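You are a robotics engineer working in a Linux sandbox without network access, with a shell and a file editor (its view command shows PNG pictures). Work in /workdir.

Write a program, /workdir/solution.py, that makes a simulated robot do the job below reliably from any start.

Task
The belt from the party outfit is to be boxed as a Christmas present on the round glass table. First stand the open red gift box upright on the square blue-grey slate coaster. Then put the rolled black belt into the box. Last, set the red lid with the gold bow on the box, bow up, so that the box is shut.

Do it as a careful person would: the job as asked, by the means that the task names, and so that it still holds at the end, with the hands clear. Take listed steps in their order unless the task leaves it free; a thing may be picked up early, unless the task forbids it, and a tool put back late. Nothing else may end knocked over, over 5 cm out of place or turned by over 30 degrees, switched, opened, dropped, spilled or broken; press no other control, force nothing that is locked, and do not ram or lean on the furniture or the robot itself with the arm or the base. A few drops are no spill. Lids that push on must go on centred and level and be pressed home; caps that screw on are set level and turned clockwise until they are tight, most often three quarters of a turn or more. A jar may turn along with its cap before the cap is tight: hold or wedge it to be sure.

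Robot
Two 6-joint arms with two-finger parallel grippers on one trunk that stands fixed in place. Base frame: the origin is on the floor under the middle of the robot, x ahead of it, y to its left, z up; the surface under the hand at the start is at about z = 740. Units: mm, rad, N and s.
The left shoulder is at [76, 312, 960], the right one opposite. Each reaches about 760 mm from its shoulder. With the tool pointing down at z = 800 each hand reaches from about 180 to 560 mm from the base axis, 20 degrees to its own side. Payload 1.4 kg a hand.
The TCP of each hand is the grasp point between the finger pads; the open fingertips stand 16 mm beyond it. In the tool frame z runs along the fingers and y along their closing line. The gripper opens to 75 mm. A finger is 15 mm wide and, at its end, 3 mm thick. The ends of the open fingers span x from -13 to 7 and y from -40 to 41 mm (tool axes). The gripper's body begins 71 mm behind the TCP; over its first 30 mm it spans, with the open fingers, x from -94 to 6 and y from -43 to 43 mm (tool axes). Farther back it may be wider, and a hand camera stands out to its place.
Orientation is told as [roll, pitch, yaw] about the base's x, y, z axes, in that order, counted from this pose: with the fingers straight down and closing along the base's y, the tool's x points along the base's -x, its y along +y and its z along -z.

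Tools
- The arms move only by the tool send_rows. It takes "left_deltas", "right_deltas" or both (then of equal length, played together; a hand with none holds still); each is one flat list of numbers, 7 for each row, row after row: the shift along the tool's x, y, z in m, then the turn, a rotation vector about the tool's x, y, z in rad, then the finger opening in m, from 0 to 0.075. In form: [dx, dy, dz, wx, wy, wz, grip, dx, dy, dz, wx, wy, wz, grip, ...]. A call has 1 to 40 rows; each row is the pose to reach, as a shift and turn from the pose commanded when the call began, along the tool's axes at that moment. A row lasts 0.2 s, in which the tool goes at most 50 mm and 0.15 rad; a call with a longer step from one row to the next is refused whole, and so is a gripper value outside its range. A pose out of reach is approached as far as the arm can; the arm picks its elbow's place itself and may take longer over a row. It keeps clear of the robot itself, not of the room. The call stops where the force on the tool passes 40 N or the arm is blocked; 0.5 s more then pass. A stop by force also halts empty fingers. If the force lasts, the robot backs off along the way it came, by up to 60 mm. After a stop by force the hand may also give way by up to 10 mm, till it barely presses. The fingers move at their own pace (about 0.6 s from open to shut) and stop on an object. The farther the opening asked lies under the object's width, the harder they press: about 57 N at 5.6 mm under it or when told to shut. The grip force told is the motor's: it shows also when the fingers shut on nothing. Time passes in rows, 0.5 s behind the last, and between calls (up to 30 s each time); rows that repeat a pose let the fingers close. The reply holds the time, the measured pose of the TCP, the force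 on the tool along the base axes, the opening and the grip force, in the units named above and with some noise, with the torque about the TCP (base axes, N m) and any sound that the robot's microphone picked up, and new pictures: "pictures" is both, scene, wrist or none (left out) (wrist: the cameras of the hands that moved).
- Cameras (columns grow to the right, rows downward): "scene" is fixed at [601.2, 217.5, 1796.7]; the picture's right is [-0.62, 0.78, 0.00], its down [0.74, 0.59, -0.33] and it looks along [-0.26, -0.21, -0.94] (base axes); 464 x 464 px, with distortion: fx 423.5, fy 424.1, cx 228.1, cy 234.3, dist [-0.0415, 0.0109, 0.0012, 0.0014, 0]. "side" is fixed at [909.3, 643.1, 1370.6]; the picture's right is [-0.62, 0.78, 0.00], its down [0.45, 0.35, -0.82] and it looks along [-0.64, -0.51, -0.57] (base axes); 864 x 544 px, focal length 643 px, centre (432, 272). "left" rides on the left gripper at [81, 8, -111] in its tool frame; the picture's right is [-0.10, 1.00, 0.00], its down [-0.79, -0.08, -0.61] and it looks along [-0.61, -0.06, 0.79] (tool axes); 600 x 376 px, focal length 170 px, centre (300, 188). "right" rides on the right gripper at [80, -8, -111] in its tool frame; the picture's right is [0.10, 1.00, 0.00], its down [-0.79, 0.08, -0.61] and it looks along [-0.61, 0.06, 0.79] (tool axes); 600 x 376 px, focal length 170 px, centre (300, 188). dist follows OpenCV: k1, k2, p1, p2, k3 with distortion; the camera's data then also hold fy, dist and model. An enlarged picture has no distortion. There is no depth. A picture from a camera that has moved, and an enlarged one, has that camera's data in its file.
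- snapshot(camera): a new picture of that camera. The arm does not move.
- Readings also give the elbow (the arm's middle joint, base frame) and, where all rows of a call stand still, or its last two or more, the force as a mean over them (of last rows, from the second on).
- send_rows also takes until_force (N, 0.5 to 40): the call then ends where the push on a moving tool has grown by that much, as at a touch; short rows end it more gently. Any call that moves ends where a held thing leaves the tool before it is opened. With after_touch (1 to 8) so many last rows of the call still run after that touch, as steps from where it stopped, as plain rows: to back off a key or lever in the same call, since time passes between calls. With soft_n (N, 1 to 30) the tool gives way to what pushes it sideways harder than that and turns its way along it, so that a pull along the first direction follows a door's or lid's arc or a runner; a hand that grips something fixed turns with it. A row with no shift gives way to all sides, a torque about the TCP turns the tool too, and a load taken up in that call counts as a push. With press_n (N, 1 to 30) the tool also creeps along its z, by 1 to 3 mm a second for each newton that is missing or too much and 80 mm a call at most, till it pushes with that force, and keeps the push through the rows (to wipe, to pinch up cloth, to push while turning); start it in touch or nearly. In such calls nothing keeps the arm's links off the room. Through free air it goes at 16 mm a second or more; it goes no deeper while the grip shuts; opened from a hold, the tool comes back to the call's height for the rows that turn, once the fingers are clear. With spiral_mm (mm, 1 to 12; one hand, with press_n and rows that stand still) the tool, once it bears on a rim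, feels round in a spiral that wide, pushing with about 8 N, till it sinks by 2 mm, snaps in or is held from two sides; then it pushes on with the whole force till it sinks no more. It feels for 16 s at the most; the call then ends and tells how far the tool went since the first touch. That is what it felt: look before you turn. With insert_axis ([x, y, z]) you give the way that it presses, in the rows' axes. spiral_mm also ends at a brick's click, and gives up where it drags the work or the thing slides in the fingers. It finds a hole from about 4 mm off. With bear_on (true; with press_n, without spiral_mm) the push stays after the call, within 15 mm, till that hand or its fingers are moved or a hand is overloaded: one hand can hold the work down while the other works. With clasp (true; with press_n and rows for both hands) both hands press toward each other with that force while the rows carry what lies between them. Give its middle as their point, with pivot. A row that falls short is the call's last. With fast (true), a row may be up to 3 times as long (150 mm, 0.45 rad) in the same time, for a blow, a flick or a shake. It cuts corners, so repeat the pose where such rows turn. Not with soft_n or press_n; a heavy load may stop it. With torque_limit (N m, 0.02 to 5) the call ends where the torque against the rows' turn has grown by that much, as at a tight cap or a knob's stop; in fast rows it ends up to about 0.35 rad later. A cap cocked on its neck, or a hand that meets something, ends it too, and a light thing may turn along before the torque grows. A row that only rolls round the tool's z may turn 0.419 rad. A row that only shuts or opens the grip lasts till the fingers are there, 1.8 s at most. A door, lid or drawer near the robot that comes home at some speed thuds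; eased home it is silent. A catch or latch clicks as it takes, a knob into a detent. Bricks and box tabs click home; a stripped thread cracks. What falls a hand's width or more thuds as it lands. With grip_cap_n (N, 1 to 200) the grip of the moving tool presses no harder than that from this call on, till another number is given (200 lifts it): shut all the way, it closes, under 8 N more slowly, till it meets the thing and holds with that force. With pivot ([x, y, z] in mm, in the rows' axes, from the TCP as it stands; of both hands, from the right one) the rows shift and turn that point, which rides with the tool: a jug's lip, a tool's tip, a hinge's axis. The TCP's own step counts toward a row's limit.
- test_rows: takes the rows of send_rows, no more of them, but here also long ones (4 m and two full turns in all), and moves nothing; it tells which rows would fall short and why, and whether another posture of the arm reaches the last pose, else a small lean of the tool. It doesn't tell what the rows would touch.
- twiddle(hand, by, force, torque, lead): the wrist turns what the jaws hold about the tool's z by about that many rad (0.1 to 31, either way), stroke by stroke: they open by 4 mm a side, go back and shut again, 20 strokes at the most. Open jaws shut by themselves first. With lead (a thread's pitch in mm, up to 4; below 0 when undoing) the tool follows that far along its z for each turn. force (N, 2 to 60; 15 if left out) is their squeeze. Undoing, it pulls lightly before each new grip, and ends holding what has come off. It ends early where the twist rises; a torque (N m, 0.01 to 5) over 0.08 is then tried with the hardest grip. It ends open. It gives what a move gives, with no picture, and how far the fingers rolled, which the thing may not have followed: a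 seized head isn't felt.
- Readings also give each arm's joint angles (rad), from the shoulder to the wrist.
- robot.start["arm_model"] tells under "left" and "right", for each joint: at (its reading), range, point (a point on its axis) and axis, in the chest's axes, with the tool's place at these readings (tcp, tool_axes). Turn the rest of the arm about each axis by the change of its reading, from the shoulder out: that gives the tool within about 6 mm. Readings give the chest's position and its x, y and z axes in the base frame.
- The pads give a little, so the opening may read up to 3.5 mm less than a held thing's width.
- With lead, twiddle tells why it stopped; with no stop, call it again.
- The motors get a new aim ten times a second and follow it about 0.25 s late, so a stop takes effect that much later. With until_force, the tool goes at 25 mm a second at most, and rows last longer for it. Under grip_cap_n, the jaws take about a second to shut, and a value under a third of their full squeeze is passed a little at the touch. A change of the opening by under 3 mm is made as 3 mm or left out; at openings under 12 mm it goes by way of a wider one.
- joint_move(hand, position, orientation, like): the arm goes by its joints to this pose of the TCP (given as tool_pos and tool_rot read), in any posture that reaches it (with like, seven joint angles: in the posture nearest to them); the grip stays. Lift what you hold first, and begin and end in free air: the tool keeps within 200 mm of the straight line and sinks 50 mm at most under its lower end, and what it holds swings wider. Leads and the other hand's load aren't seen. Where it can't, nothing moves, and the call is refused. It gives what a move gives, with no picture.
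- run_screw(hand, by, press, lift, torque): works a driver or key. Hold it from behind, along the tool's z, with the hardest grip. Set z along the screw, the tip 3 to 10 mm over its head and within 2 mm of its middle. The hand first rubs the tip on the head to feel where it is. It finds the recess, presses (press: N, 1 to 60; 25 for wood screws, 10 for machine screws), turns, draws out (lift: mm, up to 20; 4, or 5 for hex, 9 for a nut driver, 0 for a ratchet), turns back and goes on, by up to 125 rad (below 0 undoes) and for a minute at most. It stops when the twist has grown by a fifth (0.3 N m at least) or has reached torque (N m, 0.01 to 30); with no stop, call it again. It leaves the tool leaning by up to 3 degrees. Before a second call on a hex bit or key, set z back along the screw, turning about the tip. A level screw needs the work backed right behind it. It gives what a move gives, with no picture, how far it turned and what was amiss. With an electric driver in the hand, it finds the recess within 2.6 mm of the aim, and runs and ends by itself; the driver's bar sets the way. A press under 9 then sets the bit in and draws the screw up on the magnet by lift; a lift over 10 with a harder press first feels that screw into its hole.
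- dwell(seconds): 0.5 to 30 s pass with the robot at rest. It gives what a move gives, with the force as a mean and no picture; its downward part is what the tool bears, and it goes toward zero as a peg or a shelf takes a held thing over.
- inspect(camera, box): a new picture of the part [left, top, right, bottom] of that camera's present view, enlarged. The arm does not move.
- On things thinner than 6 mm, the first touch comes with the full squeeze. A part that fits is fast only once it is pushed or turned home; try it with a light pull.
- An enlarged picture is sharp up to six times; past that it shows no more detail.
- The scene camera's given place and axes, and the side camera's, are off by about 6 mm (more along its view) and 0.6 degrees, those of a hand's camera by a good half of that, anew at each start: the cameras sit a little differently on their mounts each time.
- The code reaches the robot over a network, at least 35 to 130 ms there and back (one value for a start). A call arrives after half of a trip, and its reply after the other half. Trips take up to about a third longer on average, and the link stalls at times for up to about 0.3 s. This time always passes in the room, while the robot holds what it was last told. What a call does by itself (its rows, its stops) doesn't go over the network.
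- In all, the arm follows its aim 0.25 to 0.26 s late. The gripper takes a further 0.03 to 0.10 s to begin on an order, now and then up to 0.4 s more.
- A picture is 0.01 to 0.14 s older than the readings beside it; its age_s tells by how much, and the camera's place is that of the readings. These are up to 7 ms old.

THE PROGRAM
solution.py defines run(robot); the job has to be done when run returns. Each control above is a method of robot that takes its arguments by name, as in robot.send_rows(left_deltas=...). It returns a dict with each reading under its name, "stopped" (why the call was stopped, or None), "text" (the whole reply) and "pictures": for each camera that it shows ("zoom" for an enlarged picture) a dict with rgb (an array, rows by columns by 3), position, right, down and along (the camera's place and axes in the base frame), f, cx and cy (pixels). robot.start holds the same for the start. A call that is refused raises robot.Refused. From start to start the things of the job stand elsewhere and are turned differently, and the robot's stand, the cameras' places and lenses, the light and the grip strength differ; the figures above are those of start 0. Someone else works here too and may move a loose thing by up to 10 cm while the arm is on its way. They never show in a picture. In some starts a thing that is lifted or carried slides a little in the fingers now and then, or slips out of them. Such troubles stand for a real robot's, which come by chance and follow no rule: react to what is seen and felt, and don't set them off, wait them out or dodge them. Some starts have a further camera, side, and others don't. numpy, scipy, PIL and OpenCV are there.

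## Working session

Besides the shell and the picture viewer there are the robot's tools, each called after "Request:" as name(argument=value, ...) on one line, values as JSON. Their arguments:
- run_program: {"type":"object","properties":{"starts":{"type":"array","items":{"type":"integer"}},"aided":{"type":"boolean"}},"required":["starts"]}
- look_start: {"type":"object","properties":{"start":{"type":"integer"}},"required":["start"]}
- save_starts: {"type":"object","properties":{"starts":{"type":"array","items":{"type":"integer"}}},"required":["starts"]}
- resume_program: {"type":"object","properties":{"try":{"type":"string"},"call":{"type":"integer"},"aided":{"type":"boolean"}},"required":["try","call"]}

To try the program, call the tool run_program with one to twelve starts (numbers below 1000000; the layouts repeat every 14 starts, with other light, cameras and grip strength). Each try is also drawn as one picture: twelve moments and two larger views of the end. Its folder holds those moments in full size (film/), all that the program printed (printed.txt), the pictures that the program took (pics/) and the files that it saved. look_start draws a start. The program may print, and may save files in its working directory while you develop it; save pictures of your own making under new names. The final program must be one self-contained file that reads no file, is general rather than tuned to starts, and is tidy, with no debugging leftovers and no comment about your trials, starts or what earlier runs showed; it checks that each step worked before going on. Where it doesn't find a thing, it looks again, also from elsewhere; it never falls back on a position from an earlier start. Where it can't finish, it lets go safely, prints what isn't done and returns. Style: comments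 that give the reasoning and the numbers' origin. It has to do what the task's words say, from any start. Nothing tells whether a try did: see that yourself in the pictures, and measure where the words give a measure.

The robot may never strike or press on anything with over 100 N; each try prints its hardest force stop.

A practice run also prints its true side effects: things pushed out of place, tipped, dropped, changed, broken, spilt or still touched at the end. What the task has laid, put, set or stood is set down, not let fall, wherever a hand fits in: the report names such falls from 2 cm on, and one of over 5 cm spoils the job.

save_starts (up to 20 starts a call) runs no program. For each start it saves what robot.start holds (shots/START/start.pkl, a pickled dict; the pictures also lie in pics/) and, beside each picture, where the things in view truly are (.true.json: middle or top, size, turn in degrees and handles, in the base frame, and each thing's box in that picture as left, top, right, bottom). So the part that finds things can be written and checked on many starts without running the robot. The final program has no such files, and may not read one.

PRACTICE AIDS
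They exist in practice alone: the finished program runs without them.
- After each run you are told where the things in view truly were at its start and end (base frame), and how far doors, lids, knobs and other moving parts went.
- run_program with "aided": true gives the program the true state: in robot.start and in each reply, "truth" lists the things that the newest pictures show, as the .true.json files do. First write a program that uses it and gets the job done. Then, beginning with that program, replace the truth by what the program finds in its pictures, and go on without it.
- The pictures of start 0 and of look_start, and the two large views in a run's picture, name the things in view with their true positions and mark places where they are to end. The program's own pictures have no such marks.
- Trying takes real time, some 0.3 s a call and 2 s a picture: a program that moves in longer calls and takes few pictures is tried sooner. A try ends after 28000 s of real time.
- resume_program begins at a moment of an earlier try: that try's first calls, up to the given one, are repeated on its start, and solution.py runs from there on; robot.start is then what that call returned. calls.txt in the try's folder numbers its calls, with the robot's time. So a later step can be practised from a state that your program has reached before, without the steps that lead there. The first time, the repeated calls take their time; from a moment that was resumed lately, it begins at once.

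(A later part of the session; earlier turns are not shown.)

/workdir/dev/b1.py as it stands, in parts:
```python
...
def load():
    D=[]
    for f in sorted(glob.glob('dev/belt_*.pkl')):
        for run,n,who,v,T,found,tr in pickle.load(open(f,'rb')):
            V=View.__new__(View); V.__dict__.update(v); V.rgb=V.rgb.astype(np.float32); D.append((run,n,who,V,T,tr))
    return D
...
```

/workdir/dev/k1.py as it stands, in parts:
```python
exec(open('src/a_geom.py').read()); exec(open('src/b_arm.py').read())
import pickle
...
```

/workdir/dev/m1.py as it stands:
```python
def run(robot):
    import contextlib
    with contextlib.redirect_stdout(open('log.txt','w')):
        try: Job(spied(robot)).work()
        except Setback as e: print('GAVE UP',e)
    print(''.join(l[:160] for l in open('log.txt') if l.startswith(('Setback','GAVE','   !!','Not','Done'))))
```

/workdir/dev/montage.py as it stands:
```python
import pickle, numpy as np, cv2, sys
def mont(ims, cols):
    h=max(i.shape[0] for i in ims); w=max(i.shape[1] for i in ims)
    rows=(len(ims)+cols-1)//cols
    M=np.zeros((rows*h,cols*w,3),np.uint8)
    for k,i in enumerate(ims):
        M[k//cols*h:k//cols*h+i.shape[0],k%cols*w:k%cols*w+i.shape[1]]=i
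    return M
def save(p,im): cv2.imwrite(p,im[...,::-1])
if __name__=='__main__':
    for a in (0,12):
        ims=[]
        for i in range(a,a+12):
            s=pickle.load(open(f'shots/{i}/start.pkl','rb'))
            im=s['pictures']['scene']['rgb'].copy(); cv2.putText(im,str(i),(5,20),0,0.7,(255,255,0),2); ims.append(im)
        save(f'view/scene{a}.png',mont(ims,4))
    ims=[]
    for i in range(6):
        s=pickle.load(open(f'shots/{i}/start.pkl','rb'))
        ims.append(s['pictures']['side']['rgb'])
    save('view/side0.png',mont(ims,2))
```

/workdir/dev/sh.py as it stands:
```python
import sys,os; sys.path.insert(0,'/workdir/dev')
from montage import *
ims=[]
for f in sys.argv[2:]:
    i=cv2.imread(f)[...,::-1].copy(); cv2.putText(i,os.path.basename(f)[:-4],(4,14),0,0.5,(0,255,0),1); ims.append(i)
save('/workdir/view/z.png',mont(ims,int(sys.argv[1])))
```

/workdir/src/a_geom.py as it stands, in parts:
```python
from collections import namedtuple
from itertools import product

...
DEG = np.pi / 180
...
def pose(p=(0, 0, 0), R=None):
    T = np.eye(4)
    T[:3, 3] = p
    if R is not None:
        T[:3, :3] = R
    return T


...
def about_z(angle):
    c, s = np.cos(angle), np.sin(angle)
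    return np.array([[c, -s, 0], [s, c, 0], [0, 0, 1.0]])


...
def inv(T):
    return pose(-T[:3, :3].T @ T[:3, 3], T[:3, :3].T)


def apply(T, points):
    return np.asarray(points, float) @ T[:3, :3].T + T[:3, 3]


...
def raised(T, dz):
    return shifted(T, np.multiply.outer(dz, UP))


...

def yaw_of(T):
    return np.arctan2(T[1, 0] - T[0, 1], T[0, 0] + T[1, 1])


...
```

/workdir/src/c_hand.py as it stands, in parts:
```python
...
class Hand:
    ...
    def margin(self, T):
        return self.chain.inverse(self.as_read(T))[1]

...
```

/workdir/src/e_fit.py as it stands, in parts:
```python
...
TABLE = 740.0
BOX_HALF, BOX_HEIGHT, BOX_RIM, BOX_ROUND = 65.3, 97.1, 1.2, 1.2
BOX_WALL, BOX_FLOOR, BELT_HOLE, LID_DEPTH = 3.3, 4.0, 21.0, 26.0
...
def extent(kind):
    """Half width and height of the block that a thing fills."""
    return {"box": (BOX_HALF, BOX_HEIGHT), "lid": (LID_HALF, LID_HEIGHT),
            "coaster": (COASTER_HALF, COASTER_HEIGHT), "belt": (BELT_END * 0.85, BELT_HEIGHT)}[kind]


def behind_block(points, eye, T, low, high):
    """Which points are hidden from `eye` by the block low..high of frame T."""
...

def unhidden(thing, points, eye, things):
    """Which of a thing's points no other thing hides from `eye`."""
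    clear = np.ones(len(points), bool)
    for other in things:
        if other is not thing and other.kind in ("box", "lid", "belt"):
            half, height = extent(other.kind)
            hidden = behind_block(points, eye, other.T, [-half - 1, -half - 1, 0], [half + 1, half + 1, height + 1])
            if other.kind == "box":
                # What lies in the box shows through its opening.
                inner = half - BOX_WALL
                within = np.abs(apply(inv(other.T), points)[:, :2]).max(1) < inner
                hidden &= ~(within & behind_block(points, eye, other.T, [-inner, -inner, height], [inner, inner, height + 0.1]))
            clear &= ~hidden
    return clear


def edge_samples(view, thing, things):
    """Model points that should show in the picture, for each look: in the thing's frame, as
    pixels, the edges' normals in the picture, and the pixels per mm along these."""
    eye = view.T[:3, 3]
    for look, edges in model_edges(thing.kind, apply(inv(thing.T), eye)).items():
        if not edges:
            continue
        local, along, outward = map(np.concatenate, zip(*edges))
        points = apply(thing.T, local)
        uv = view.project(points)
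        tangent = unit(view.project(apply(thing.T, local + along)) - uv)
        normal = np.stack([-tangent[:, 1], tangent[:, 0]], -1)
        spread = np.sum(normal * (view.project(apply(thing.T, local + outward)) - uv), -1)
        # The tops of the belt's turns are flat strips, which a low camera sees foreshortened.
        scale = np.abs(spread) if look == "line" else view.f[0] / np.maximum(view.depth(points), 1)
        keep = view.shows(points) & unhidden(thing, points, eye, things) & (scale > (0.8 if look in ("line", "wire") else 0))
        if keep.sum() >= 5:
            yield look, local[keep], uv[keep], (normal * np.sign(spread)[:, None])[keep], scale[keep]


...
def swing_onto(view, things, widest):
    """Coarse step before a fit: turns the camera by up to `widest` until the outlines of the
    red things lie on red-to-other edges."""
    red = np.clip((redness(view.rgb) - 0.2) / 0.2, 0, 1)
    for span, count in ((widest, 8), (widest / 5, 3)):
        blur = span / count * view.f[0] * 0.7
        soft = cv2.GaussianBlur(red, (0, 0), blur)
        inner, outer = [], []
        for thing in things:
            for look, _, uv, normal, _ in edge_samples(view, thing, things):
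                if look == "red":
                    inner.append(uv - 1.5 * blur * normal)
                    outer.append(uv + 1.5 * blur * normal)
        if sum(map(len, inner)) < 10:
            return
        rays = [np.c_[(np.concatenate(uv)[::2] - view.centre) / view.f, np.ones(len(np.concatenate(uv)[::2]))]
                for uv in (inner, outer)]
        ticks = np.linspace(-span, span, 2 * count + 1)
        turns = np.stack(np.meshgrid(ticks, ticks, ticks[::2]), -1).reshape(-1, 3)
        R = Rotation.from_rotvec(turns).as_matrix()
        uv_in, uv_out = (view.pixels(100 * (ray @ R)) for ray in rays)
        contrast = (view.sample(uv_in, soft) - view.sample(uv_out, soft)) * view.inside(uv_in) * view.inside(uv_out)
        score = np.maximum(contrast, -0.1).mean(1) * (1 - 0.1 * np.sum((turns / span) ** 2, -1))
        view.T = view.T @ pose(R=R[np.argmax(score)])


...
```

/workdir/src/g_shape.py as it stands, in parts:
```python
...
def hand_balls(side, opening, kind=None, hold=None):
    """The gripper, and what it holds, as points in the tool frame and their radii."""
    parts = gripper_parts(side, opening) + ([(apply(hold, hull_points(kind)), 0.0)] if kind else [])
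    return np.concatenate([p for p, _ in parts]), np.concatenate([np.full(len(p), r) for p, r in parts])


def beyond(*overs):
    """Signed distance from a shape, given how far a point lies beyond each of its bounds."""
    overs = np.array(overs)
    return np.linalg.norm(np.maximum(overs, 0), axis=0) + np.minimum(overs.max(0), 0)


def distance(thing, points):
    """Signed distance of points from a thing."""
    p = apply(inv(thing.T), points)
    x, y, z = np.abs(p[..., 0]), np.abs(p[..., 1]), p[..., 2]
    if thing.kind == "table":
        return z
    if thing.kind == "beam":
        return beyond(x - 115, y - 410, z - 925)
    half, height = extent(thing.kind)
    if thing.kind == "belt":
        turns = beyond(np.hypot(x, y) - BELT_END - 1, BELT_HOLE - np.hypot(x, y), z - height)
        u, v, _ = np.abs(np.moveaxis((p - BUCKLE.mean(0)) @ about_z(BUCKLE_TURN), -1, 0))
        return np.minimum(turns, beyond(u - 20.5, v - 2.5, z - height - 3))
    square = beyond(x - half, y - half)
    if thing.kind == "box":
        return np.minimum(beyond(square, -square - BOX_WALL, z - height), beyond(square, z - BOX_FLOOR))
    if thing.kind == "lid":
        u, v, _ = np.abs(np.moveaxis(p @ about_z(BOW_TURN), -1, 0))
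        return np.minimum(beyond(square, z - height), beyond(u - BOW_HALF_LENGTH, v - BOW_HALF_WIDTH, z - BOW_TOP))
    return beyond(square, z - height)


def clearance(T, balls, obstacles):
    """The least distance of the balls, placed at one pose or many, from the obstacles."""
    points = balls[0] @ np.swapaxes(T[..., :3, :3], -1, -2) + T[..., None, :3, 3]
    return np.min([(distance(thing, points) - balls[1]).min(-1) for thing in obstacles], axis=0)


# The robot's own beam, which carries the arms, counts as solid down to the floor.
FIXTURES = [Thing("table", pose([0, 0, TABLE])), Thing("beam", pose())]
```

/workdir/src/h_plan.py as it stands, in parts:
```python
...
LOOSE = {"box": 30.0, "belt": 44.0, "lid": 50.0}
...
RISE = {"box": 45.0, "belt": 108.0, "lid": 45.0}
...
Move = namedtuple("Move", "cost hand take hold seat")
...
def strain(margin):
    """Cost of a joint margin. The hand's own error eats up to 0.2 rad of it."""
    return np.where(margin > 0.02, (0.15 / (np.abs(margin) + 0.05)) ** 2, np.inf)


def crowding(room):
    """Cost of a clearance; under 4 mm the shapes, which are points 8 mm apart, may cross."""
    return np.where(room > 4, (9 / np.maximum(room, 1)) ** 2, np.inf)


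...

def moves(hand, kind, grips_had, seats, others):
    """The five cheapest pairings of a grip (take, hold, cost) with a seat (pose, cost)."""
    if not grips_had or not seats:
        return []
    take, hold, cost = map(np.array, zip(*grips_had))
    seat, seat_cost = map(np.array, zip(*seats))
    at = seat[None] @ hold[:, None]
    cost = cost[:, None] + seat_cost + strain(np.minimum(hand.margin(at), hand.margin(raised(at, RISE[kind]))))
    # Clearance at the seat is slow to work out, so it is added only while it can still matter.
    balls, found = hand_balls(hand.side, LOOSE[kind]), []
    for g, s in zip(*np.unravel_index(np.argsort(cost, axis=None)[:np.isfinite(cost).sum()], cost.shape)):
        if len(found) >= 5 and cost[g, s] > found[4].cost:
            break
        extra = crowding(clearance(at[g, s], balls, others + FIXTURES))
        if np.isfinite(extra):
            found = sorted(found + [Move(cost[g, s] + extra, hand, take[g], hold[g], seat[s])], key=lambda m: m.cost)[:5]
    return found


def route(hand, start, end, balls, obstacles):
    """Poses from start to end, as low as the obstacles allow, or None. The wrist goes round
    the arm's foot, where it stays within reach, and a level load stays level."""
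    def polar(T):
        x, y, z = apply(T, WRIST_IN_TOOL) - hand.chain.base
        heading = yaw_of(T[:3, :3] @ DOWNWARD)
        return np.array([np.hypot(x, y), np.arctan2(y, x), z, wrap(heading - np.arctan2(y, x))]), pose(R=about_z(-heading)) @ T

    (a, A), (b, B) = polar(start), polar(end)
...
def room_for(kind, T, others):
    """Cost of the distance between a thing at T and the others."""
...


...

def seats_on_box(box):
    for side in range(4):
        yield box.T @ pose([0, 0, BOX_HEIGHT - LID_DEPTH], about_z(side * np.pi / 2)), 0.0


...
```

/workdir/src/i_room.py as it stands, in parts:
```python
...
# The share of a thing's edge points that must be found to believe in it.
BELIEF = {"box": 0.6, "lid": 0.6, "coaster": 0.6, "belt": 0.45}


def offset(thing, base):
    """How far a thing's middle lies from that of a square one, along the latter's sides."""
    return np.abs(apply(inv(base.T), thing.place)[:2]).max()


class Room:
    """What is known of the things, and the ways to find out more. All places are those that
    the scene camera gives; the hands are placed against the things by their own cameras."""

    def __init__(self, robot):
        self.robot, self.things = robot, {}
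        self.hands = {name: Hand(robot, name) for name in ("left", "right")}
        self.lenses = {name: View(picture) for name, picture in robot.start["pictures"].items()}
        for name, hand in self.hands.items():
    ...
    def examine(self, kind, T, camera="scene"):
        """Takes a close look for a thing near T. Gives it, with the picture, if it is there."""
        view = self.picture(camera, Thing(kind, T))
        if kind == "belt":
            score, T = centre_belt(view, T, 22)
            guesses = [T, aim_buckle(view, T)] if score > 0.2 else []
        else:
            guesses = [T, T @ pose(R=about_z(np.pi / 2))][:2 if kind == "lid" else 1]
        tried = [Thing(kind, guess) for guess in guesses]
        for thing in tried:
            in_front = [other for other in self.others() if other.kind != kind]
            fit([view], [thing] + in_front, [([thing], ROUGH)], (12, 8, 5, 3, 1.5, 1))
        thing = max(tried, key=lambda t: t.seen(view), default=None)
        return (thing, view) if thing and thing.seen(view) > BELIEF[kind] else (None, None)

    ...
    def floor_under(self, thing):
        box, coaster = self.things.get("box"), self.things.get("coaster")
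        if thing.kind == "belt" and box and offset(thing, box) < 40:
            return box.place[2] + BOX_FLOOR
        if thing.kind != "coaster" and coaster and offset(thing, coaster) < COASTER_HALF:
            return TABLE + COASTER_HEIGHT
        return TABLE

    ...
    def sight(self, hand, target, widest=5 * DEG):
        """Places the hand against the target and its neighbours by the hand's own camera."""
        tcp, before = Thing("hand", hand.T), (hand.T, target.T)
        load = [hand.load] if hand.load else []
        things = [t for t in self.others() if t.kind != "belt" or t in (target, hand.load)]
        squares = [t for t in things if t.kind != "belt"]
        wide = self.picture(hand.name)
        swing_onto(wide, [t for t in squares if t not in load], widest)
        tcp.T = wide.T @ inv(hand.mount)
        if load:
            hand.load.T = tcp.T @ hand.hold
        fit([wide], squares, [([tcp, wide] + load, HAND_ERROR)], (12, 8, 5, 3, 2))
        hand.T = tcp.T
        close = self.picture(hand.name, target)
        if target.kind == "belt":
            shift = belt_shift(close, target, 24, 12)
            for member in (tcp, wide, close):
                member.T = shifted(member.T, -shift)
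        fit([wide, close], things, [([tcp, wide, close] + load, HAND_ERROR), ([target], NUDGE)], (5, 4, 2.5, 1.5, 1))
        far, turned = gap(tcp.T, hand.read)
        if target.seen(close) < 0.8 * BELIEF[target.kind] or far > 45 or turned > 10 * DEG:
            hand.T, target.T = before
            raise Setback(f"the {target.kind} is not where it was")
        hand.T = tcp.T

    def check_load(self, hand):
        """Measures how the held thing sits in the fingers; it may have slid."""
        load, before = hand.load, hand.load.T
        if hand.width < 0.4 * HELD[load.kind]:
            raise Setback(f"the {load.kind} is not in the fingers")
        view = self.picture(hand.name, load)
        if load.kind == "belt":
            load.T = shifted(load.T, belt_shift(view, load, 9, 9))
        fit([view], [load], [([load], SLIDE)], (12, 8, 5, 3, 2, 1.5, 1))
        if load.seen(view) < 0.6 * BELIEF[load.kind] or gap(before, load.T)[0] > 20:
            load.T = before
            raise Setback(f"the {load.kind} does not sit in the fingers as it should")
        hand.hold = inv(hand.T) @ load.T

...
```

```bash
cd /workdir && python3 - <<'E'
import re
def sub(f,a,b,n=1):
    s=open(f).read(); assert s.count(a)>=1,(f,a); open(f,'w').write(s.replace(a,b) if n==0 else s.replace(a,b,n))
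sub('src/g_shape.py','beyond(x - 115, y - 410, z - 925)','beyond(x - 172, y - 410, z - 975)')
sub('src/g_shape.py',"# The robot's own beam, which carries the arms, counts as solid down to the floor.","# The beam stands for the space round the robot's body that test_rows shows the arms to shun.")
sub('src/e_fit.py','''def edge_samples(view, thing, things):''','''def before_red(thing, points, eye, things):
    """Which of a thing's points have red card behind them, where a red edge doesn't show."""
    backed, far = np.zeros(len(points), bool), eye + 10 * (points - eye)
    for other in things:
        if other is not thing and other.kind in ("box", "lid"):
            half, height = extent(other.kind)
            hit = behind_block(far, eye, other.T, [-half - 2, -half - 2, -2], [half + 2, half + 2, height + 1])
            if other.kind == "box" and apply(inv(other.T), eye)[2] > height:
                inner = half - BOX_WALL
                hit &= ~behind_block(far, eye, other.T, [-inner, -inner, height], [inner, inner, height + 0.1])
            backed |= hit
    return backed


def edge_samples(view, thing, things):''')
sub('src/e_fit.py','''        if keep.sum() >= 5:
''','''        if look == "red":
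            keep &= on_ribbon(thing, local) | ~before_red(thing, points, eye, things)
        if keep.sum() >= 5:
''')
sub('src/e_fit.py','''            keep &= on_ribbon(thing, local) | ~before_red(thing, points, eye, things)
''','''            # The ribbon's edges lie on top of the lid, whatever is behind that.
            keep &= (local[:, 2] > extent(thing.kind)[1]) | ~before_red(thing, points, eye, things)
''')
E
grep -n "LID_HEIGHT + 0.4" src/e_fit.py; cp src/j_job.py /tmp/j_old.py; for r in 021_start5 021_start1 021_start2 021_start4 021_start6 020; do python3 dev/replay.py $r dev/m1.py 131 >/dev/null; echo == $r; grep -A1 -E "watch_load|sight|DIVERG|examine lid" /tmp/replay/log.txt | grep -E "load \[|sight|DIVERG|examine lid|watch" | tail -20 | sed -E 's/ +/ /g; s/E \[[^]]*\] \[[^]]*\] \|//' | cut -c1-215; done
```

```text
121:        edges += [straight(*np.array([[x * RIBBON_HALF, y * far, LID_HEIGHT + 0.4] for far in (24, 66)]), -x * SIDES[0])
== 021_start5
 84 sight r dE [-5.1 3.7 1.3] 2.8  lid:138of162/139of163 box:162of168/80of85 coa:2of5/0of0 sp [0.5 0.6 0.2 0.1 0.1 0.2]
 87 sight r dE [ 0.1 -0.1 0.4] 0.6  lid:152of177/151of177 box:147of156/39of44 coa:3of5/0of0 sp [0.7 0.7 0.3 0.1 0.1 0.3]
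 98 sight r dE [ 5.7 -2.4 -5.5] 2.8  lid:140of167/98of115 box:44of46/46of46 sp [3.2 4.2 1.9 1.9 0.6 1.8]
104 watch_load r dE [ 0.6 0.6 -0.4] 0.7  lid:107of112/142of165 box:92of97/37of37 sp [0.5 0.7 0.8 0.5 0.3 0.3]
 load [414.1 83.8 865.8] y46.6 t8.2 true [406.0, 78.0, 893.0] y48.0 t9 foot 852.0 | box [423.5 83.8 743.9] y-43.3 t0.1 true [419.0, 78.0, 793.0] y47.0 t0 foot 744.0 | rel [ -6.9 -6.3 121.9] y90.0 t8.1
109 watch_load r dE [ 0.9 -0.7 0. ] 0.2  lid:104of113/146of170 box:89of94/44of45 sp [0.5 0.6 0.7 0.5 0.3 0.3]
 load [415.3 83.3 868.3] y46.5 t9.2 true [407.0, 77.0, 896.0] y48.0 t10 foot 853.0 | box [423.4 83.7 743.9] y-43.4 t0.1 true [419.0, 78.0, 793.0] y47.0 t0 foot 744.0 | rel [ -5.6 -5.7 124.4] y89.9 t9.2
112 watch_load r dE [-0.1 -1.8 2.9] 1.0  lid:73of77/126of142 box:86of91/21of21 sp [0.5 0.8 2.8 0.6 0.3 0.4]
 load [413.5 81.8 848.7] y46.6 t9.2 true [405.0, 76.0, 874.0] y48.0 t10 foot 832.0 | box [423.4 83.6 743.9] y-43.3 t0.1 true [419.0, 78.0, 793.0] y47.0 t0 foot 744.0 | rel [ -5.9 -8. 104.8] y89.9 t9.2
115 watch_load r dE [-2.2 2.5 0.7] 0.4  lid:69of70/127of140 box:54of59/20of20 sp [0.6 1.1 2.2 0.8 0.4 0.4]
 load [420.3 86.7 840.3] y46.9 t9.1 true [412.0, 82.0, 865.0] y48.0 t10 foot 823.0 | box [423.5 83.6 743.9] y-43.2 t0.1 true [419.0, 78.0, 793.0] y47.0 t0 foot 744.0 | rel [-4.4 0.2 96.4] y90.0 t9.1
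118 watch_load r dE [-2.6 -0.2 0.5] 1.3  lid:42of42/128of141 box:38of43/18of24 sp [0.6 1.5 3.8 1. 0.4 0.6]
 load [425. 82.3 835.7] y46.2 t1.3 true [421.0, 76.0, 862.0] y47.0 t2 foot 833.0 | box [425.2 84.4 743.9] y-43.3 t0.1 true [421.0, 76.0, 795.0] y47.0 t3 foot 742.0 | rel [ 1.4 -1.5 91.7] y89.6 t1.2
121 watch_load r dE [ 2.9 -2.9 4.8] 1.6  lid:51of52/122of134 box:38of43/22of24 sp [0.6 1.4 3.4 1. 0.4 0.4]
 load [425.3 85.8 820.7] y45.3 t1.4 true [421.0, 81.0, 842.0] y46.0 t1 foot 814.0 | box [425.1 84.4 743.9] y-44.5 t0.1 true [421.0, 79.0, 794.0] y46.0 t1 foot 743.0 | rel [-0.8 1.3 76.8] y89.9 t1.5
124 watch_load r dE [1.1 0.4 0.9] 0.6  lid:60of62/114of134 box:36of42/23of23 coa:2of5/0of0 sp [0.7 1.3 3.3 0.9 0.5 0.4]
 load [425.4 88.8 820.7] y46.3 t0.8 true [421.0, 84.0, 841.0] y47.0 t1 foot 814.0 | box [426.2 88.1 743.9] y-43.1 t0.1 true [422.0, 83.0, 793.0] y48.0 t1 foot 744.0 | rel [-1. 0. 76.8] y89.4 t0.8
127 watch_load r dE [-0.1 0.1 1.3] 0.2  lid:48of49/115of135 box:38of43/22of22 coa:6of9/0of0 sp [0.7 1.4 3.3 1. 0.5 0.5]
 load [426.2 91.1 822. ] y46.7 t1.6 true [422.0, 87.0, 842.0] y47.0 t1 foot 814.0 | box [426.9 90. 743.9] y-42.8 t0.1 true [423.0, 85.0, 794.0] y48.0 t1 foot 743.0 | rel [-1.2 0.4 78.1] y89.5 t1.6
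131 examine lid [427.9 89.5 819.7] y46.9 t1.1 | lid:78of124 box:33of39 coa:6of9
== 021_start1
 8 examine lid [ 632.8 -111.5 738.3] y155.4 t0.1 | lid:128of190
 17 sight l dE [ 4. 3.1 -5.7] 2.1  lid:141of176/6of9 box:113of175/171of176 coa:8of11/0of0 sp [1.3 0.8 0.3 0.1 0.2 0.2]
 20 sight l dE [ 1.1 0.6 -0.2] 0.3  lid:121of162/0of0 box:130of182/178of183 coa:21of21/0of0 sp [0.7 0.7 0.3 0.1 0.2 0.1]
 36 examine lid no [ 630.9 -110.4 740. ] y155.4 t0.0 | lid:0of190 box:0of154 bel:5of64 coa:20of84
DIVERGED at 28 snapshot recorded inspect
== 021_start2
 85 sight r dE [ 0.6 2.8 -0.7] 1.3  lid:128of143/128of143 sp [3. 3. 0.3 0.2 0.2 1.6]
 88 sight r dE [ 0.4 -1.3 -0.1] 0.3  lid:152of181/153of182 box:8of9/0of0 sp [2.3 2.9 0.3 0.2 0.2 1.1]
 99 sight r dE [-0.9 2.5 -3.6] 5.4  lid:137of141/137of141 box:35of67/40of68 coa:19of36/17of37 sp [2.7 4.2 0.9 1. 0.7 1. ]
105 watch_load r dE [ 0.3 -3.8 3.4] 5.0  lid:89of96/136of140 box:32of32/61of62 coa:0of0/4of21 sp [0.4 0.4 0.4 0.3 0.3 0.4]
 load [458.7 58.6 868.8] y44.3 t4.8 true [460.0, 62.0, 896.0] y-136.0 t5 foot 862.0 | box [459.1 51.2 744. ] y41.5 t0.0 true [461.0, 52.0, 793.0] y131.0 t0 foot 744.0 | rel [ 4.6 5.9 124.8] y2.7 t4.8
111 watch_load r dE [ 0.5 -2.1 1.3] 0.7  lid:78of84/137of141 box:32of34/58of58 coa:0of0/12of30 sp [0.4 0.4 0.4 0.2 0.2 0.4]
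 load [460.1 58.6 867.8] y41.7 t9.0 true [462.0, 64.0, 894.0] y-139.0 t9 foot 853.0 | box [459. 51.3 744. ] y41.5 t0.0 true [461.0, 52.0, 793.0] y131.0 t0 foot 744.0 | rel [ 5.7 4.8 123.8] y0.2 t9.0
114 watch_load r dE [-0.1 0. 0.7] 0.4  lid:78of82/136of140 box:33of33/58of58 sp [0.5 0.5 0.8 0.6 0.5 0.6]
 load [458.5 58.6 845.5] y41.5 t9.0 true [460.0, 64.0, 871.0] y-139.0 t10 foot 829.0 | box [459.2 51.2 744. ] y41.4 t0.0 true [461.0, 52.0, 793.0] y131.0 t0 foot 744.0 | rel [ 4.4 6. 101.5] y0.1 t9.0
117 watch_load r dE [-1.5 2. -1. ] 0.4  lid:78of82/132of136 box:17of17/49of49 sp [0.5 0.6 0.8 0.6 0.4 0.6]
 load [456.1 53.9 842.4] y42.0 t9.1 true [458.0, 59.0, 868.0] y-138.0 t10 foot 826.0 | box [459. 51. 744.] y41.9 t0.0 true [460.0, 51.0, 793.0] y132.0 t0 foot 744.0 | rel [-0.2 4.1 98.4] y0.1 t9.2
120 watch_load r dE [-0. 0.3 2.9] 0.6  lid:103of119/105of109 box:0of0/18of18 sp [0.7 0.9 1.8 1.2 0.7 1.8]
 load [457.5 48.5 835.3] y42.0 t0.6 true [459.0, 50.0, 858.0] y-138.0 t1 foot 832.0 | box [458.1 49.7 744. ] y42.2 t0.0 true [460.0, 50.0, 793.0] y132.0 t0 foot 744.0 | rel [-1.3 -0.4 91.3] y-0.2 t0.6
123 watch_load r dE [ 0.5 -0. 0.5] 0.2  lid:100of109/105of109 box:0of0/19of19 sp [0.7 1. 2.1 1.2 0.7 1.9]
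 load [457.6 47.9 820.4] y41.5 t0.7 true [460.0, 49.0, 844.0] y-139.0 t1 foot 816.0 | box [457.9 49.1 744. ] y42.3 t0.0 true [460.0, 50.0, 793.0] y132.0 t0 foot 744.0 | rel [-1.1 -0.7 76.3] y-0.8 t0.7
126 watch_load r dE [-0.4 -0. 0.2] 0.4  lid:94of107/105of109 box:5of5/18of18 sp [0.6 0.8 1.9 1.1 0.6 1.1]
 load [458.6 48. 818.7] y42.2 t0.5 true [461.0, 49.0, 842.0] y-138.0 t1 foot 815.0 | box [458. 48.9 744. ] y42.0 t0.0 true [460.0, 49.0, 793.0] y132.0 t0 foot 744.0 | rel [-0.2 -1.1 74.7] y0.1 t0.5
129 watch_load r dE [0.5 0.2 1.1] 0.3  lid:105of120/105of108 box:0of0/17of17 sp [0.8 1. 1.8 1.2 0.8 2.3]
 load [459.1 49. 818.2] y42.5 t1.2 true [461.0, 50.0, 841.0] y-138.0 t0 foot 815.0 | box [458.3 49. 744. ] y42.0 t0.0 true [460.0, 50.0, 793.0] y132.0 t0 foot 744.0 | rel [ 0.6 -0.6 74.2] y0.4 t1.2
133 examine lid [459.2 49.1 818.2] y42.5 t1.2 | lid:99of152 box:30of35
== 021_start4
 8 examine lid [555.2 -96.5 740.7] y101.3 t0.2 | lid:144of190
 17 sight l dE [ 5.4 4.4 -0.8] 2.8  lid:48of53/50of54 box:156of196/184of196 sp [2.2 0.8 0.4 0.1 0.1 0.4]
 20 sight l dE [ 0.4 -0.5 0.4] 0.1  lid:56of60/53of60 box:197of220/186of220 sp [2.1 0.7 0.4 0.1 0.1 0.3]
 33 watch_load l dE [-2.8 -1.7 -0.9] 1.3  lid:0of0/13of15 box:223of234/171of179 coa:19of70/6of6 sp [0.3 0.4 1.1 0.2 0.2 0.2]
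 load [342. 182.3 769.1] y-30.3 t1.5 true [337.0, 179.0, 819.0] y150.0 t1 foot 768.0
 37 watch_load l dE [ 0.1 -0.5 0.2] 0.1  lid:0of0/35of45 box:221of230/167of179 coa:19of72/6of15 sp [0.3 0.4 1. 0.2 0.2 0.2]
 load [343.4 182.4 755.8] y-30.5 t0.3 true [340.0, 179.0, 805.0] y150.0 t0 foot 756.0
 42 examine lid [555.2 -94.5 742.2] y101.3 t0.3 | lid:143of190
 47 sight r dE [ 3.5 2.7 -0.6] 2.9  lid:84of117/0of0 box:210of240/0of0 bel:182of208/238of264 coa:5of5/0of0 sp [1.7 0.9 0.4 0.1 0.1 0.2]
 50 sight r dE [-0.5 1.4 -0.4] 0.2  lid:75of117/0of0 box:200of240/0of0 bel:176of203/241of256 coa:7of7/0of0 sp [1.8 1. 0.4 0.1 0.1 0.2]
 63 sight r dE [ 6.1 -1.6 -3.2] 0.5  lid:25of34/0of0 box:117of191/132of193 bel:137of167/187of214 coa:7of30/9of30 sp [0.9 1. 0.4 0.2 0.2 0.2]
 70 sight r dE [-2.1 -0.1 -1. ] 0.4  lid:25of29/0of0 box:91of180/126of181 bel:143of167/195of213 coa:6of30/9of30 sp [0.9 1. 0.4 0.2 0.2 0.2]
 77 sight r dE [-0.4 0.5 -0.8] 0.2  lid:11of11/0of0 box:164of169/158of168 bel:63of68/89of99 sp [2.5 2.5 0.3 0.1 0.2 0.5]
 82 examine lid [555.2 -94.5 742.2] y101.3 t0.3 | lid:142of190
== 021_start6
 8 examine lid [ 577. -132. 736.3] y7.5 t0.1 | lid:135of190
 17 sight l dE [ 1.7 12.3 1.6] 2.6  lid:76of80/20of25 box:163of232/221of232 coa:72of98/0of0 sp [1.3 1.5 0.4 0.1 0.2 0.3]
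 21 sight l dE [1.3 0.2 0.1] 0.2  lid:86of103/74of84 box:130of202/186of202 coa:64of98/0of0 sp [1.2 1.3 0.4 0.1 0.2 0.3]
DIVERGED at 27 snapshot recorded inspect
== 020
 80 examine lid [ 516.1 -126.3 740.4] y68.2 t0.1 | lid:140of190
 85 sight r dE [-2.4 5.6 10.1] 4.3  lid:125of146/124of147 box:136of165/154of164 sp [1.9 1.1 0.4 0.1 0.2 0.4]
 88 sight r dE [-0.6 -0.5 -0.1] 0.1  lid:152of181/154of182 box:103of119/59of59 sp [2.1 1.4 0.3 0.1 0.2 0.4]
101 sight r dE [ 3.3 -5.2 -7.3] 3.2  lid:137of165/70of84 box:45of47/45of47 sp [3.2 3.5 0.9 1.4 0.4 1.9]
107 watch_load r dE [-0.6 2.2 -0.3] 1.1  lid:127of137/135of155 box:93of94/32of32 coa:0of13/0of0 sp [0.4 0.5 0.7 0.4 0.3 0.3]
 load [415. 135.4 863.2] y52.0 t8.3 true [417.0, 129.0, 889.0] y52.0 t9 foot 849.0 | box [416.3 144.8 743.9] y51.5 t0.1 true [417.0, 142.0, 793.0] y-129.0 t0 foot 744.0 | rel [ -8. -4.8 119.3] y0.5 t8.2
112 watch_load r dE [-0.9 0.7 -1.5] 0.4  lid:101of135/135of164 box:93of93/43of43 coa:0of11/0of0 sp [0.5 0.4 0.6 0.4 0.3 0.3]
 load [415.6 136.1 866.3] y51.8 t9.1 true [417.0, 129.0, 893.0] y51.0 t9 foot 851.0 | box [416.1 144.8 744. ] y51.7 t0.2 true [417.0, 142.0, 793.0] y-129.0 t0 foot 744.0 | rel [ -6.8 -5. 122.3] y0.1 t8.9
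115 watch_load r dE [ 0.9 -0.1 2.7] 0.1  lid:79of99/122of141 box:93of93/30of30 coa:0of8/0of0 sp [0.5 0.5 2.4 0.5 0.3 0.3]
 load [416.6 133.9 849.4] y51.6 t8.3 true [418.0, 127.0, 874.0] y51.0 t9 foot 833.0 | box [416.2 144.8 744. ] y51.5 t0.2 true [417.0, 142.0, 793.0] y-129.0 t0 foot 744.0 | rel [ -7.9 -7. 105.4] y0.1 t8.2
118 watch_load r dE [ 1.4 -2.3 -0.5] 0.4  lid:93of103/117of139 box:50of51/26of26 sp [0.5 0.5 1.5 0.5 0.3 0.3]
 load [417.5 142.5 842.9] y51.7 t8.7 true [419.0, 136.0, 868.0] y51.0 t9 foot 827.0 | box [416.4 144.8 744. ] y51.5 t0.2 true [417.0, 142.0, 793.0] y-129.0 t0 foot 744.0 | rel [-0.8 -2.2 99. ] y0.2 t8.5
121 watch_load r dE [ 0.1 -1. -1.4] 0.6  lid:48of48/119of139 box:37of37/38of38 sp [0.5 0.7 1.3 0.8 0.4 0.3]
 load [416. 145.7 827.8] y52.1 t0.7 true [417.0, 143.0, 854.0] y52.0 t1 foot 826.0 | box [416.1 145.3 744. ] y51.7 t0.2 true [417.0, 142.0, 793.0] y-128.0 t0 foot 744.0 | rel [ 0.5 0.4 83.9] y0.4 t0.8
124 watch_load r dE [ 0.1 -0.1 -0.4] 0.4  lid:48of48/116of139 box:38of38/41of41 sp [0.5 0.7 1. 0.8 0.4 0.3]
 load [415.3 144.3 817.1] y51.8 t0.7 true [416.0, 142.0, 843.0] y52.0 t1 foot 816.0 | box [416.1 145.3 743.9] y51.7 t0.2 true [417.0, 142.0, 793.0] y-128.0 t0 foot 744.0 | rel [-1. 0.1 73.1] y0.1 t0.9
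127 watch_load r dE [ 0.5 -0.4 -0.1] 0.3  lid:48of48/115of139 box:34of34/39of39 sp [0.5 0.7 1. 0.8 0.5 0.3]
 load [415.5 145.6 815.8] y51.8 t0.1 true [417.0, 143.0, 842.0] y52.0 t0 foot 815.0 | box [415.9 145.4 743.9] y51.7 t0.2 true [417.0, 142.0, 793.0] y-128.0 t0 foot 744.0 | rel [ 0.1 0.6 71.9] y0.1 t0.3
130 watch_load r dE [ 0. -0.2 0.5] 0.2  lid:46of46/111of137 box:32of32/39of39 sp [0.5 0.7 1. 0.8 0.5 0.3]
 load [416.6 147.7 815. ] y51.6 t0.3 true [418.0, 145.0, 841.0] y51.0 t0 foot 815.0 | box [416.1 147.2 743.9] y51.7 t0.2 true [417.0, 144.0, 793.0] y-128.0 t0 foot 744.0 | rel [ 0.9 -0.1 71.1] y-0.1 t0.2Traceback (most recent call last):
  File "/workdir/dev/replay.py", line 40, in <module>
    try: run(Replay(sys.argv[1],*map(int,sys.argv[3:])))
         ~~~^^^^^^^^^^^^^^^^^^^^^^^^^^^^^^^^^^^^^^^^^^^^
  File "<string>", line 4, in run
  File "/workdir/src/j_job.py", line 170, in work
    step()
    ~~~~^^
  File "/workdir/src/j_job.py", line 100, in close_box
    hand = self.pick(lid, list(seats_on_box(box)))
  File "/workdir/src/j_job.py", line 44, in pick
    self.sight(hand, thing, 12 * DEG)
    ~~~~~~~~~~^^^^^^^^^^^^^^^^^^^^^^^
  File "<string>", line 48, in g
  File "/workdir/src/i_room.py", line 138, in sight
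    wide = self.picture(hand.name)
  File "<string>", line 33, in _picture
  File "/workdir/src/i_room.py", line 47, in picture
    view = View(self.robot.snapshot(camera=camera)["pictures"][camera])
                ~~~~~~~~~~~~~~~~~~~~~~~~~~~~~~~~~~~~~~~~~~~~~~^^^^^^^^
KeyError: 'right'
```

```bash
cd /workdir && python3 dev/replay.py 021_start2 dev/m1.py 106 >/dev/null; python3 dev/sh.py 3 /tmp/replay/o098.jpg /tmp/replay/o099.jpg /tmp/replay/o104.jpg /tmp/replay/o105.jpg runs/021_start3/o100.jpg runs/021_start3/o106.jpg; for k in 1 2 4 6; do echo start $k; grep -A22 "watch_load" runs/021_start$k/log.txt | grep " load \[.*rel" | sed -E 's/ +/ /g; s/load [^t]*t[0-9.]* //; s/box \[[^t]*t[0-9.]* //' | cut -c1-200; done
```

```text
start 1
 true [357.0, 77.0, 892.0] y52.0 t9 foot 851.0 | true [360.0, 91.0, 793.0] y143.0 t0 foot 744.0 | rel [-10.6 -3.7 121. ] y179.8 t8.8
 true [361.0, 79.0, 895.0] y53.0 t9 foot 854.0 | true [360.0, 91.0, 793.0] y143.0 t0 foot 744.0 | rel [ -5.7 -5.4 124. ] y-179.7 t9.2
 true [361.0, 76.0, 871.0] y52.0 t8 foot 831.0 | true [360.0, 91.0, 793.0] y143.0 t0 foot 744.0 | rel [ -8.6 -6.9 103.3] y179.8 t8.2
 true [363.0, 86.0, 867.0] y52.0 t9 foot 827.0 | true [360.0, 91.0, 793.0] y143.0 t0 foot 744.0 | rel [ 1.7 -0.2 100.5] y179.6 t7.7
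 true [358.0, 95.0, 861.0] y52.0 t4 foot 829.0 | true [358.0, 94.0, 795.0] y142.0 t3 foot 743.0 | rel [ 3.1 4.8 92.9] y179.2 t2.6
 true [359.0, 97.0, 847.0] y53.0 t4 foot 814.0 | true [358.0, 97.0, 793.0] y142.0 t0 foot 744.0 | rel [ 3. 5.4 76.9] y180.0 t3.8
 true [359.0, 97.0, 842.0] y53.0 t1 foot 815.0 | true [358.0, 97.0, 793.0] y143.0 t0 foot 744.0 | rel [ 3.5 4.1 71.7] y-179.7 t0.4
 true [358.0, 98.0, 842.0] y53.0 t0 foot 815.0 | true [358.0, 97.0, 793.0] y143.0 t0 foot 744.0 | rel [ 4. 5.1 70.3] y-179.8 t0.6
start 2
 true [460.0, 62.0, 896.0] y-136.0 t5 foot 862.0 | true [461.0, 52.0, 793.0] y131.0 t0 foot 744.0 | rel [ 4.3 6. 125.4] y2.6 t4.5
 true [462.0, 64.0, 894.0] y-139.0 t9 foot 853.0 | true [461.0, 52.0, 793.0] y131.0 t0 foot 744.0 | rel [ 5.6 4.7 124. ] y0.2 t9.1
 true [460.0, 64.0, 871.0] y-139.0 t10 foot 829.0 | true [461.0, 52.0, 793.0] y131.0 t0 foot 744.0 | rel [ 3.6 4.7 101.8] y0.7 t8.9
 true [458.0, 59.0, 868.0] y-138.0 t10 foot 826.0 | true [460.0, 51.0, 793.0] y132.0 t0 foot 744.0 | rel [-0.3 4.1 98.8] y0.2 t9.0
 true [459.0, 50.0, 858.0] y-138.0 t1 foot 832.0 | true [460.0, 50.0, 793.0] y132.0 t0 foot 744.0 | rel [-1.2 -0.4 91.2] y-0.2 t0.5
 true [460.0, 49.0, 844.0] y-139.0 t1 foot 816.0 | true [460.0, 50.0, 793.0] y132.0 t0 foot 744.0 | rel [-1.1 -0.6 76. ] y-0.6 t0.6
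 true [461.0, 49.0, 842.0] y-138.0 t1 foot 815.0 | true [460.0, 49.0, 793.0] y132.0 t0 foot 744.0 | rel [-0.2 -1. 74.4] y0.1 t0.3
 true [461.0, 50.0, 841.0] y-138.0 t0 foot 815.0 | true [460.0, 50.0, 793.0] y132.0 t0 foot 744.0 | rel [ 0.6 -0.4 73.9] y0.4 t1.1
start 4
 true [340.0, 166.0, 892.0] y149.0 t11 foot 849.0 | true [338.0, 180.0, 793.0] y150.0 t0 foot 744.0 | rel [ 5.3 -7.4 121.8] y179.3 t10.9
 true [339.0, 166.0, 893.0] y150.0 t9 foot 852.0 | true [338.0, 180.0, 793.0] y150.0 t0 foot 744.0 | rel [ 4.6 -7.4 122.4] y179.9 t9.8
 true [340.0, 167.0, 872.0] y150.0 t9 foot 831.0 | true [338.0, 180.0, 793.0] y150.0 t0 foot 744.0 | rel [ 5.5 -6.2 100.1] y-179.8 t9.1
 true [337.0, 176.0, 873.0] y150.0 t8 foot 833.0 | true [337.0, 180.0, 793.0] y149.0 t0 foot 744.0 | rel [ -0.9 -0.9 102.6] y-179.6 t7.8
 true [336.0, 181.0, 858.0] y149.0 t0 foot 832.0 | true [337.0, 181.0, 793.0] y149.0 t0 foot 744.0 | rel [-1.1 0.1 88.5] y-179.9 t0.4
 true [335.0, 182.0, 842.0] y149.0 t0 foot 816.0 | true [336.0, 181.0, 793.0] y149.0 t0 foot 744.0 | rel [-1.3 -0. 73. ] y-180.0 t0.2
 true [336.0, 182.0, 841.0] y149.0 t0 foot 815.0 | true [336.0, 181.0, 793.0] y149.0 t0 foot 744.0 | rel [-0.8 0.4 71.8] y179.6 t0.2
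 true [337.0, 182.0, 841.0] y149.0 t0 foot 815.0 | true [336.0, 181.0, 793.0] y149.0 t0 foot 744.0 | rel [ 0.2 0.9 71.3] y179.8 t0.4
start 6
 true [355.0, -20.0, 894.0] y-135.0 t9 foot 854.0 | true [355.0, -9.0, 793.0] y135.0 t0 foot 744.0 | rel [ -5.5 -5.8 123.7] y0.2 t8.5
 true [355.0, -22.0, 894.0] y-135.0 t9 foot 853.0 | true [355.0, -9.0, 793.0] y135.0 t0 foot 744.0 | rel [ -6.4 -6.9 122.7] y0.0 t8.5
 true [355.0, -22.0, 872.0] y-135.0 t9 foot 831.0 | true [355.0, -9.0, 793.0] y135.0 t0 foot 744.0 | rel [ -6.4 -6.3 103.8] y0.1 t8.7
 true [355.0, -14.0, 867.0] y-135.0 t9 foot 826.0 | true [355.0, -9.0, 793.0] y135.0 t0 foot 744.0 | rel [-0.7 -0.6 99.6] y-0.1 t9.5
 true [354.0, -8.0, 849.0] y-135.0 t1 foot 821.0 | true [354.0, -9.0, 793.0] y135.0 t0 foot 744.0 | rel [-0.3 0.4 79.9] y-0.3 t1.4
 true [354.0, -7.0, 844.0] y-135.0 t1 foot 816.0 | true [354.0, -8.0, 793.0] y135.0 t0 foot 744.0 | rel [-0.6 0.8 74.3] y0.2 t1.0
 true [354.0, -7.0, 842.0] y-135.0 t1 foot 815.0 | true [354.0, -8.0, 793.0] y135.0 t0 foot 744.0 | rel [-0.1 0.6 72.5] y0.0 t0.5
 true [354.0, -6.0, 841.0] y-135.0 t0 foot 815.0 | true [354.0, -7.0, 793.0] y135.0 t0 foot 744.0 | rel [ 0.4 0.4 71.4] y0.1 t0.0
```

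View /workdir/view/z.png

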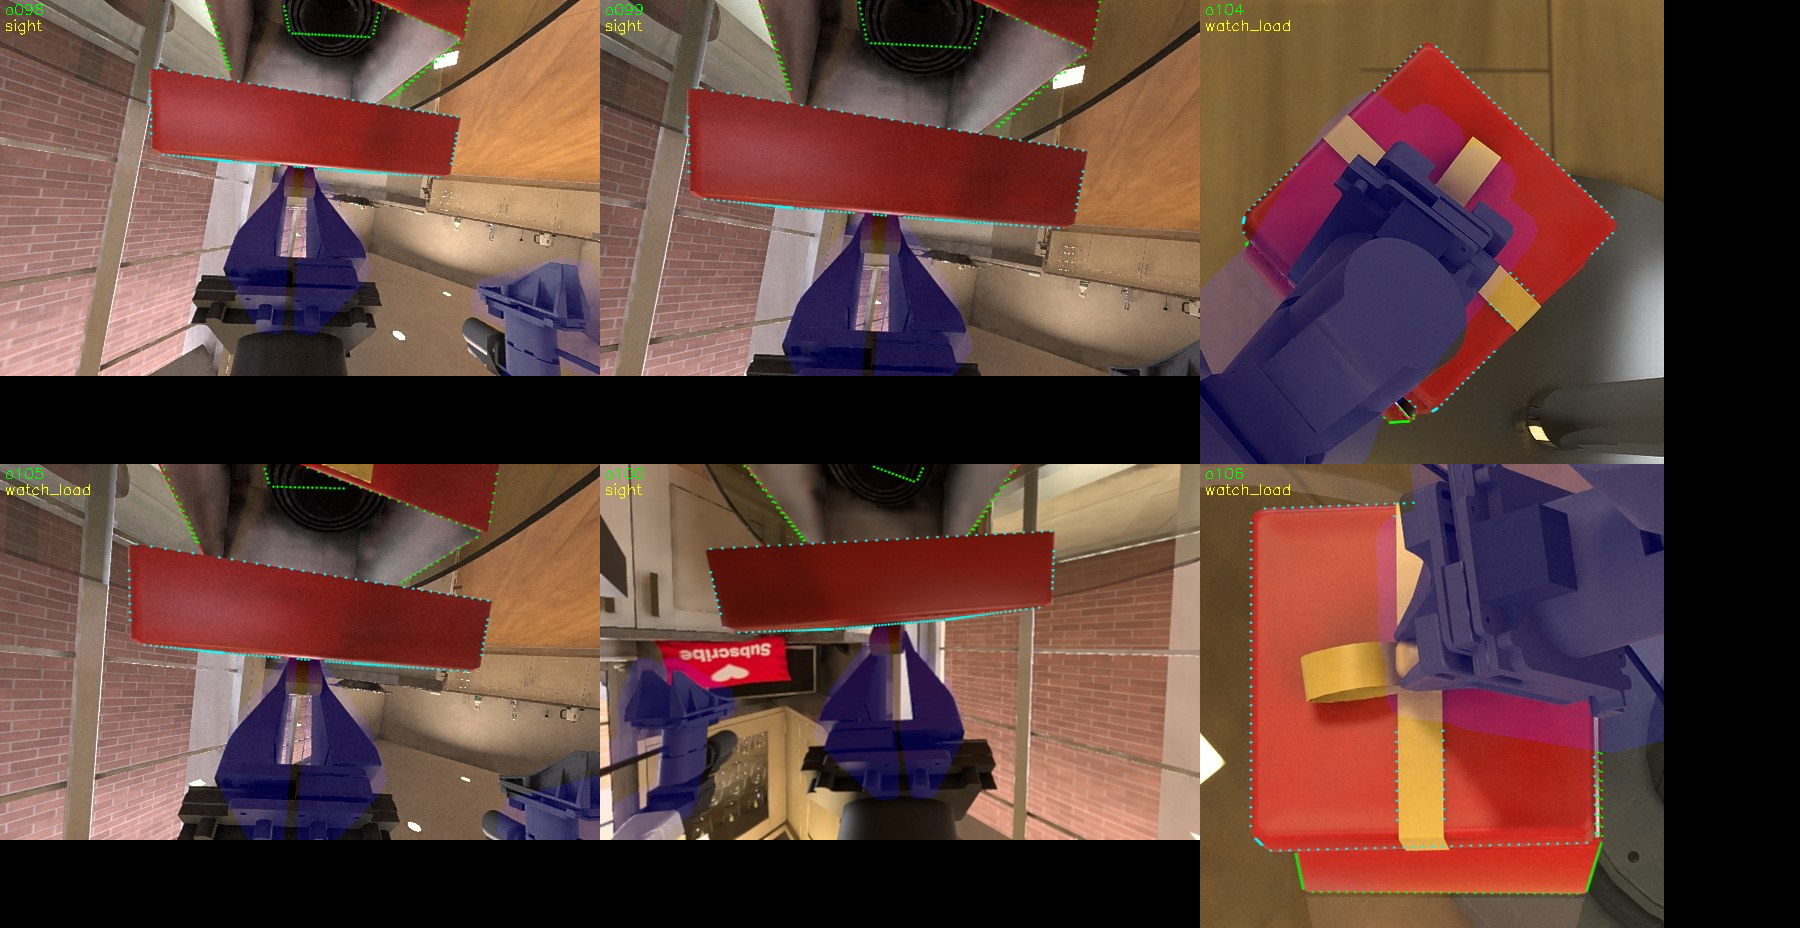

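```bash
cd /workdir && cat > dev/sub.py <<'E'
def sub(f,a,b,n=1):
    f='/workdir/'+f; s=open(f).read(); assert s.count(a)>=1,(f,a); open(f,'w').write(s.replace(a,b) if n==0 else s.replace(a,b,n))
def cut(f,a,b,new):
    """replace from the start of a up to (not including) b"""
    f='/workdir/'+f; s=open(f).read(); i=s.index(a); j=s.index(b,i+1) if b else len(s); open(f,'w').write(s[:i]+new+s[j:])
E
python3 - <<'E'
exec(open('/workdir/dev/sub.py').read())
sub('src/a_geom.py','from collections import namedtuple\nfrom itertools import product','import heapq\nfrom collections import namedtuple\nfrom itertools import islice, product')
sub('src/e_fit.py','''                inner = half - BOX_WALL
                within = np.abs(apply(inv(other.T), points)[:, :2]).max(1) < inner
                hidden &= ~(within & behind_block(points, eye, other.T, [-inner, -inner, height], [inner, inner, height + 0.1]))
''','''                local = apply(inv(other.T), points)
                within = (np.abs(local[:, :2]).max(1) < half - BOX_WALL) & (thing.kind == "belt")
                hidden &= ~(within & through_opening(points, eye, other))
''')
sub('src/e_fit.py','''                inner = half - BOX_WALL
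                hit &= ~behind_block(far, eye, other.T, [-inner, -inner, height], [inner, inner, height + 0.1])
''','''                hit &= ~through_opening(far, eye, other)
''')
sub('src/e_fit.py','''def unhidden(''','''def through_opening(points, eye, box):
    inner = BOX_HALF - BOX_WALL
    return behind_block(points, eye, box.T, [-inner, -inner, BOX_HEIGHT], [inner, inner, BOX_HEIGHT + 0.1])


def unhidden(''')
cut('src/h_plan.py','def moves(','def route(','''def moves(hand, kind, grips_had, seats, others):
    """The pairings of a grip (take, hold, cost) with a seat (pose, cost), cheapest first."""
    if not grips_had or not seats:
        return
    take, hold, cost = map(np.array, zip(*grips_had))
    seat, seat_cost = map(np.array, zip(*seats))
    at = seat[None] @ hold[:, None]
    cost = cost[:, None] + seat_cost + strain(np.minimum(hand.margin(at), hand.margin(raised(at, RISE[kind]))))
    # Clearance at the seat is slow to work out, so it is added only once a pairing comes up.
    queue = [(cost[g, s], False, g, s) for g, s in np.argwhere(np.isfinite(cost))]
    heapq.heapify(queue)
    balls = hand_balls(hand.side, LOOSE[kind])
    while queue and np.isfinite(queue[0][0]):
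        total, complete, g, s = heapq.heappop(queue)
        if complete:
            yield Move(total, hand, take[g], hold[g], seat[s])
        else:
            heapq.heappush(queue, (total + crowding(clearance(at[g, s], balls, others + FIXTURES)), True, g, s))


''')
sub('src/h_plan.py','''def seats_on_box(box):''','''def seats_aside(thing, others):
    """Free spots on the middle of the table, where both hands reach."""
    for x, y, yaw in product((370, 440, 510), range(-210, 211, 70), np.arange(0, 360, 30) * DEG):
        T = pose([x, y, TABLE], about_z(yaw))
        # The box has to find room on the coaster afterwards.
        if all(offset(T, other.T) > 150 for other in others if other.kind == "coaster"):
            yield T, np.hypot(x - 440, y) / 200 + room_for(thing.kind, T, others)


def seats_on_box(box):''')
sub('src/a_geom.py','''def yaw_of(T):''','''def offset(T, square):
    """How far a pose lies from the middle of a square thing, along the latter's sides."""
    return np.abs(apply(inv(square), T[:3, 3])[:2]).max()


def yaw_of(T):''')
cut('src/i_room.py','def offset(','class Room','')
sub('src/i_room.py','offset(thing, box)','offset(thing.T, box.T)')
sub('src/i_room.py','offset(thing, coaster)','offset(thing.T, coaster.T)')
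sub('src/i_room.py','''BELIEF = {"box": 0.6, "lid": 0.6, "coaster": 0.6, "belt": 0.45}''','''BELIEF = 0.6''')
sub('src/i_room.py','BELIEF[kind]','BELIEF')
sub('src/i_room.py','BELIEF[target.kind]','BELIEF')
sub('src/i_room.py','BELIEF[load.kind]','BELIEF')
E
grep -n BELIEF src/*.py
```

```text
src/i_room.py:12:BELIEF = 0.6
src/i_room.py:84:        return (thing, view) if thing and thing.seen(view) > BELIEF else (None, None)
src/i_room.py:147:        if target.seen(close) < 0.8 * BELIEF or far > 45 or turned > 10 * DEG:
src/i_room.py:161:        if load.seen(view) < 0.6 * BELIEF or gap(before, load.T)[0] > 20:
```

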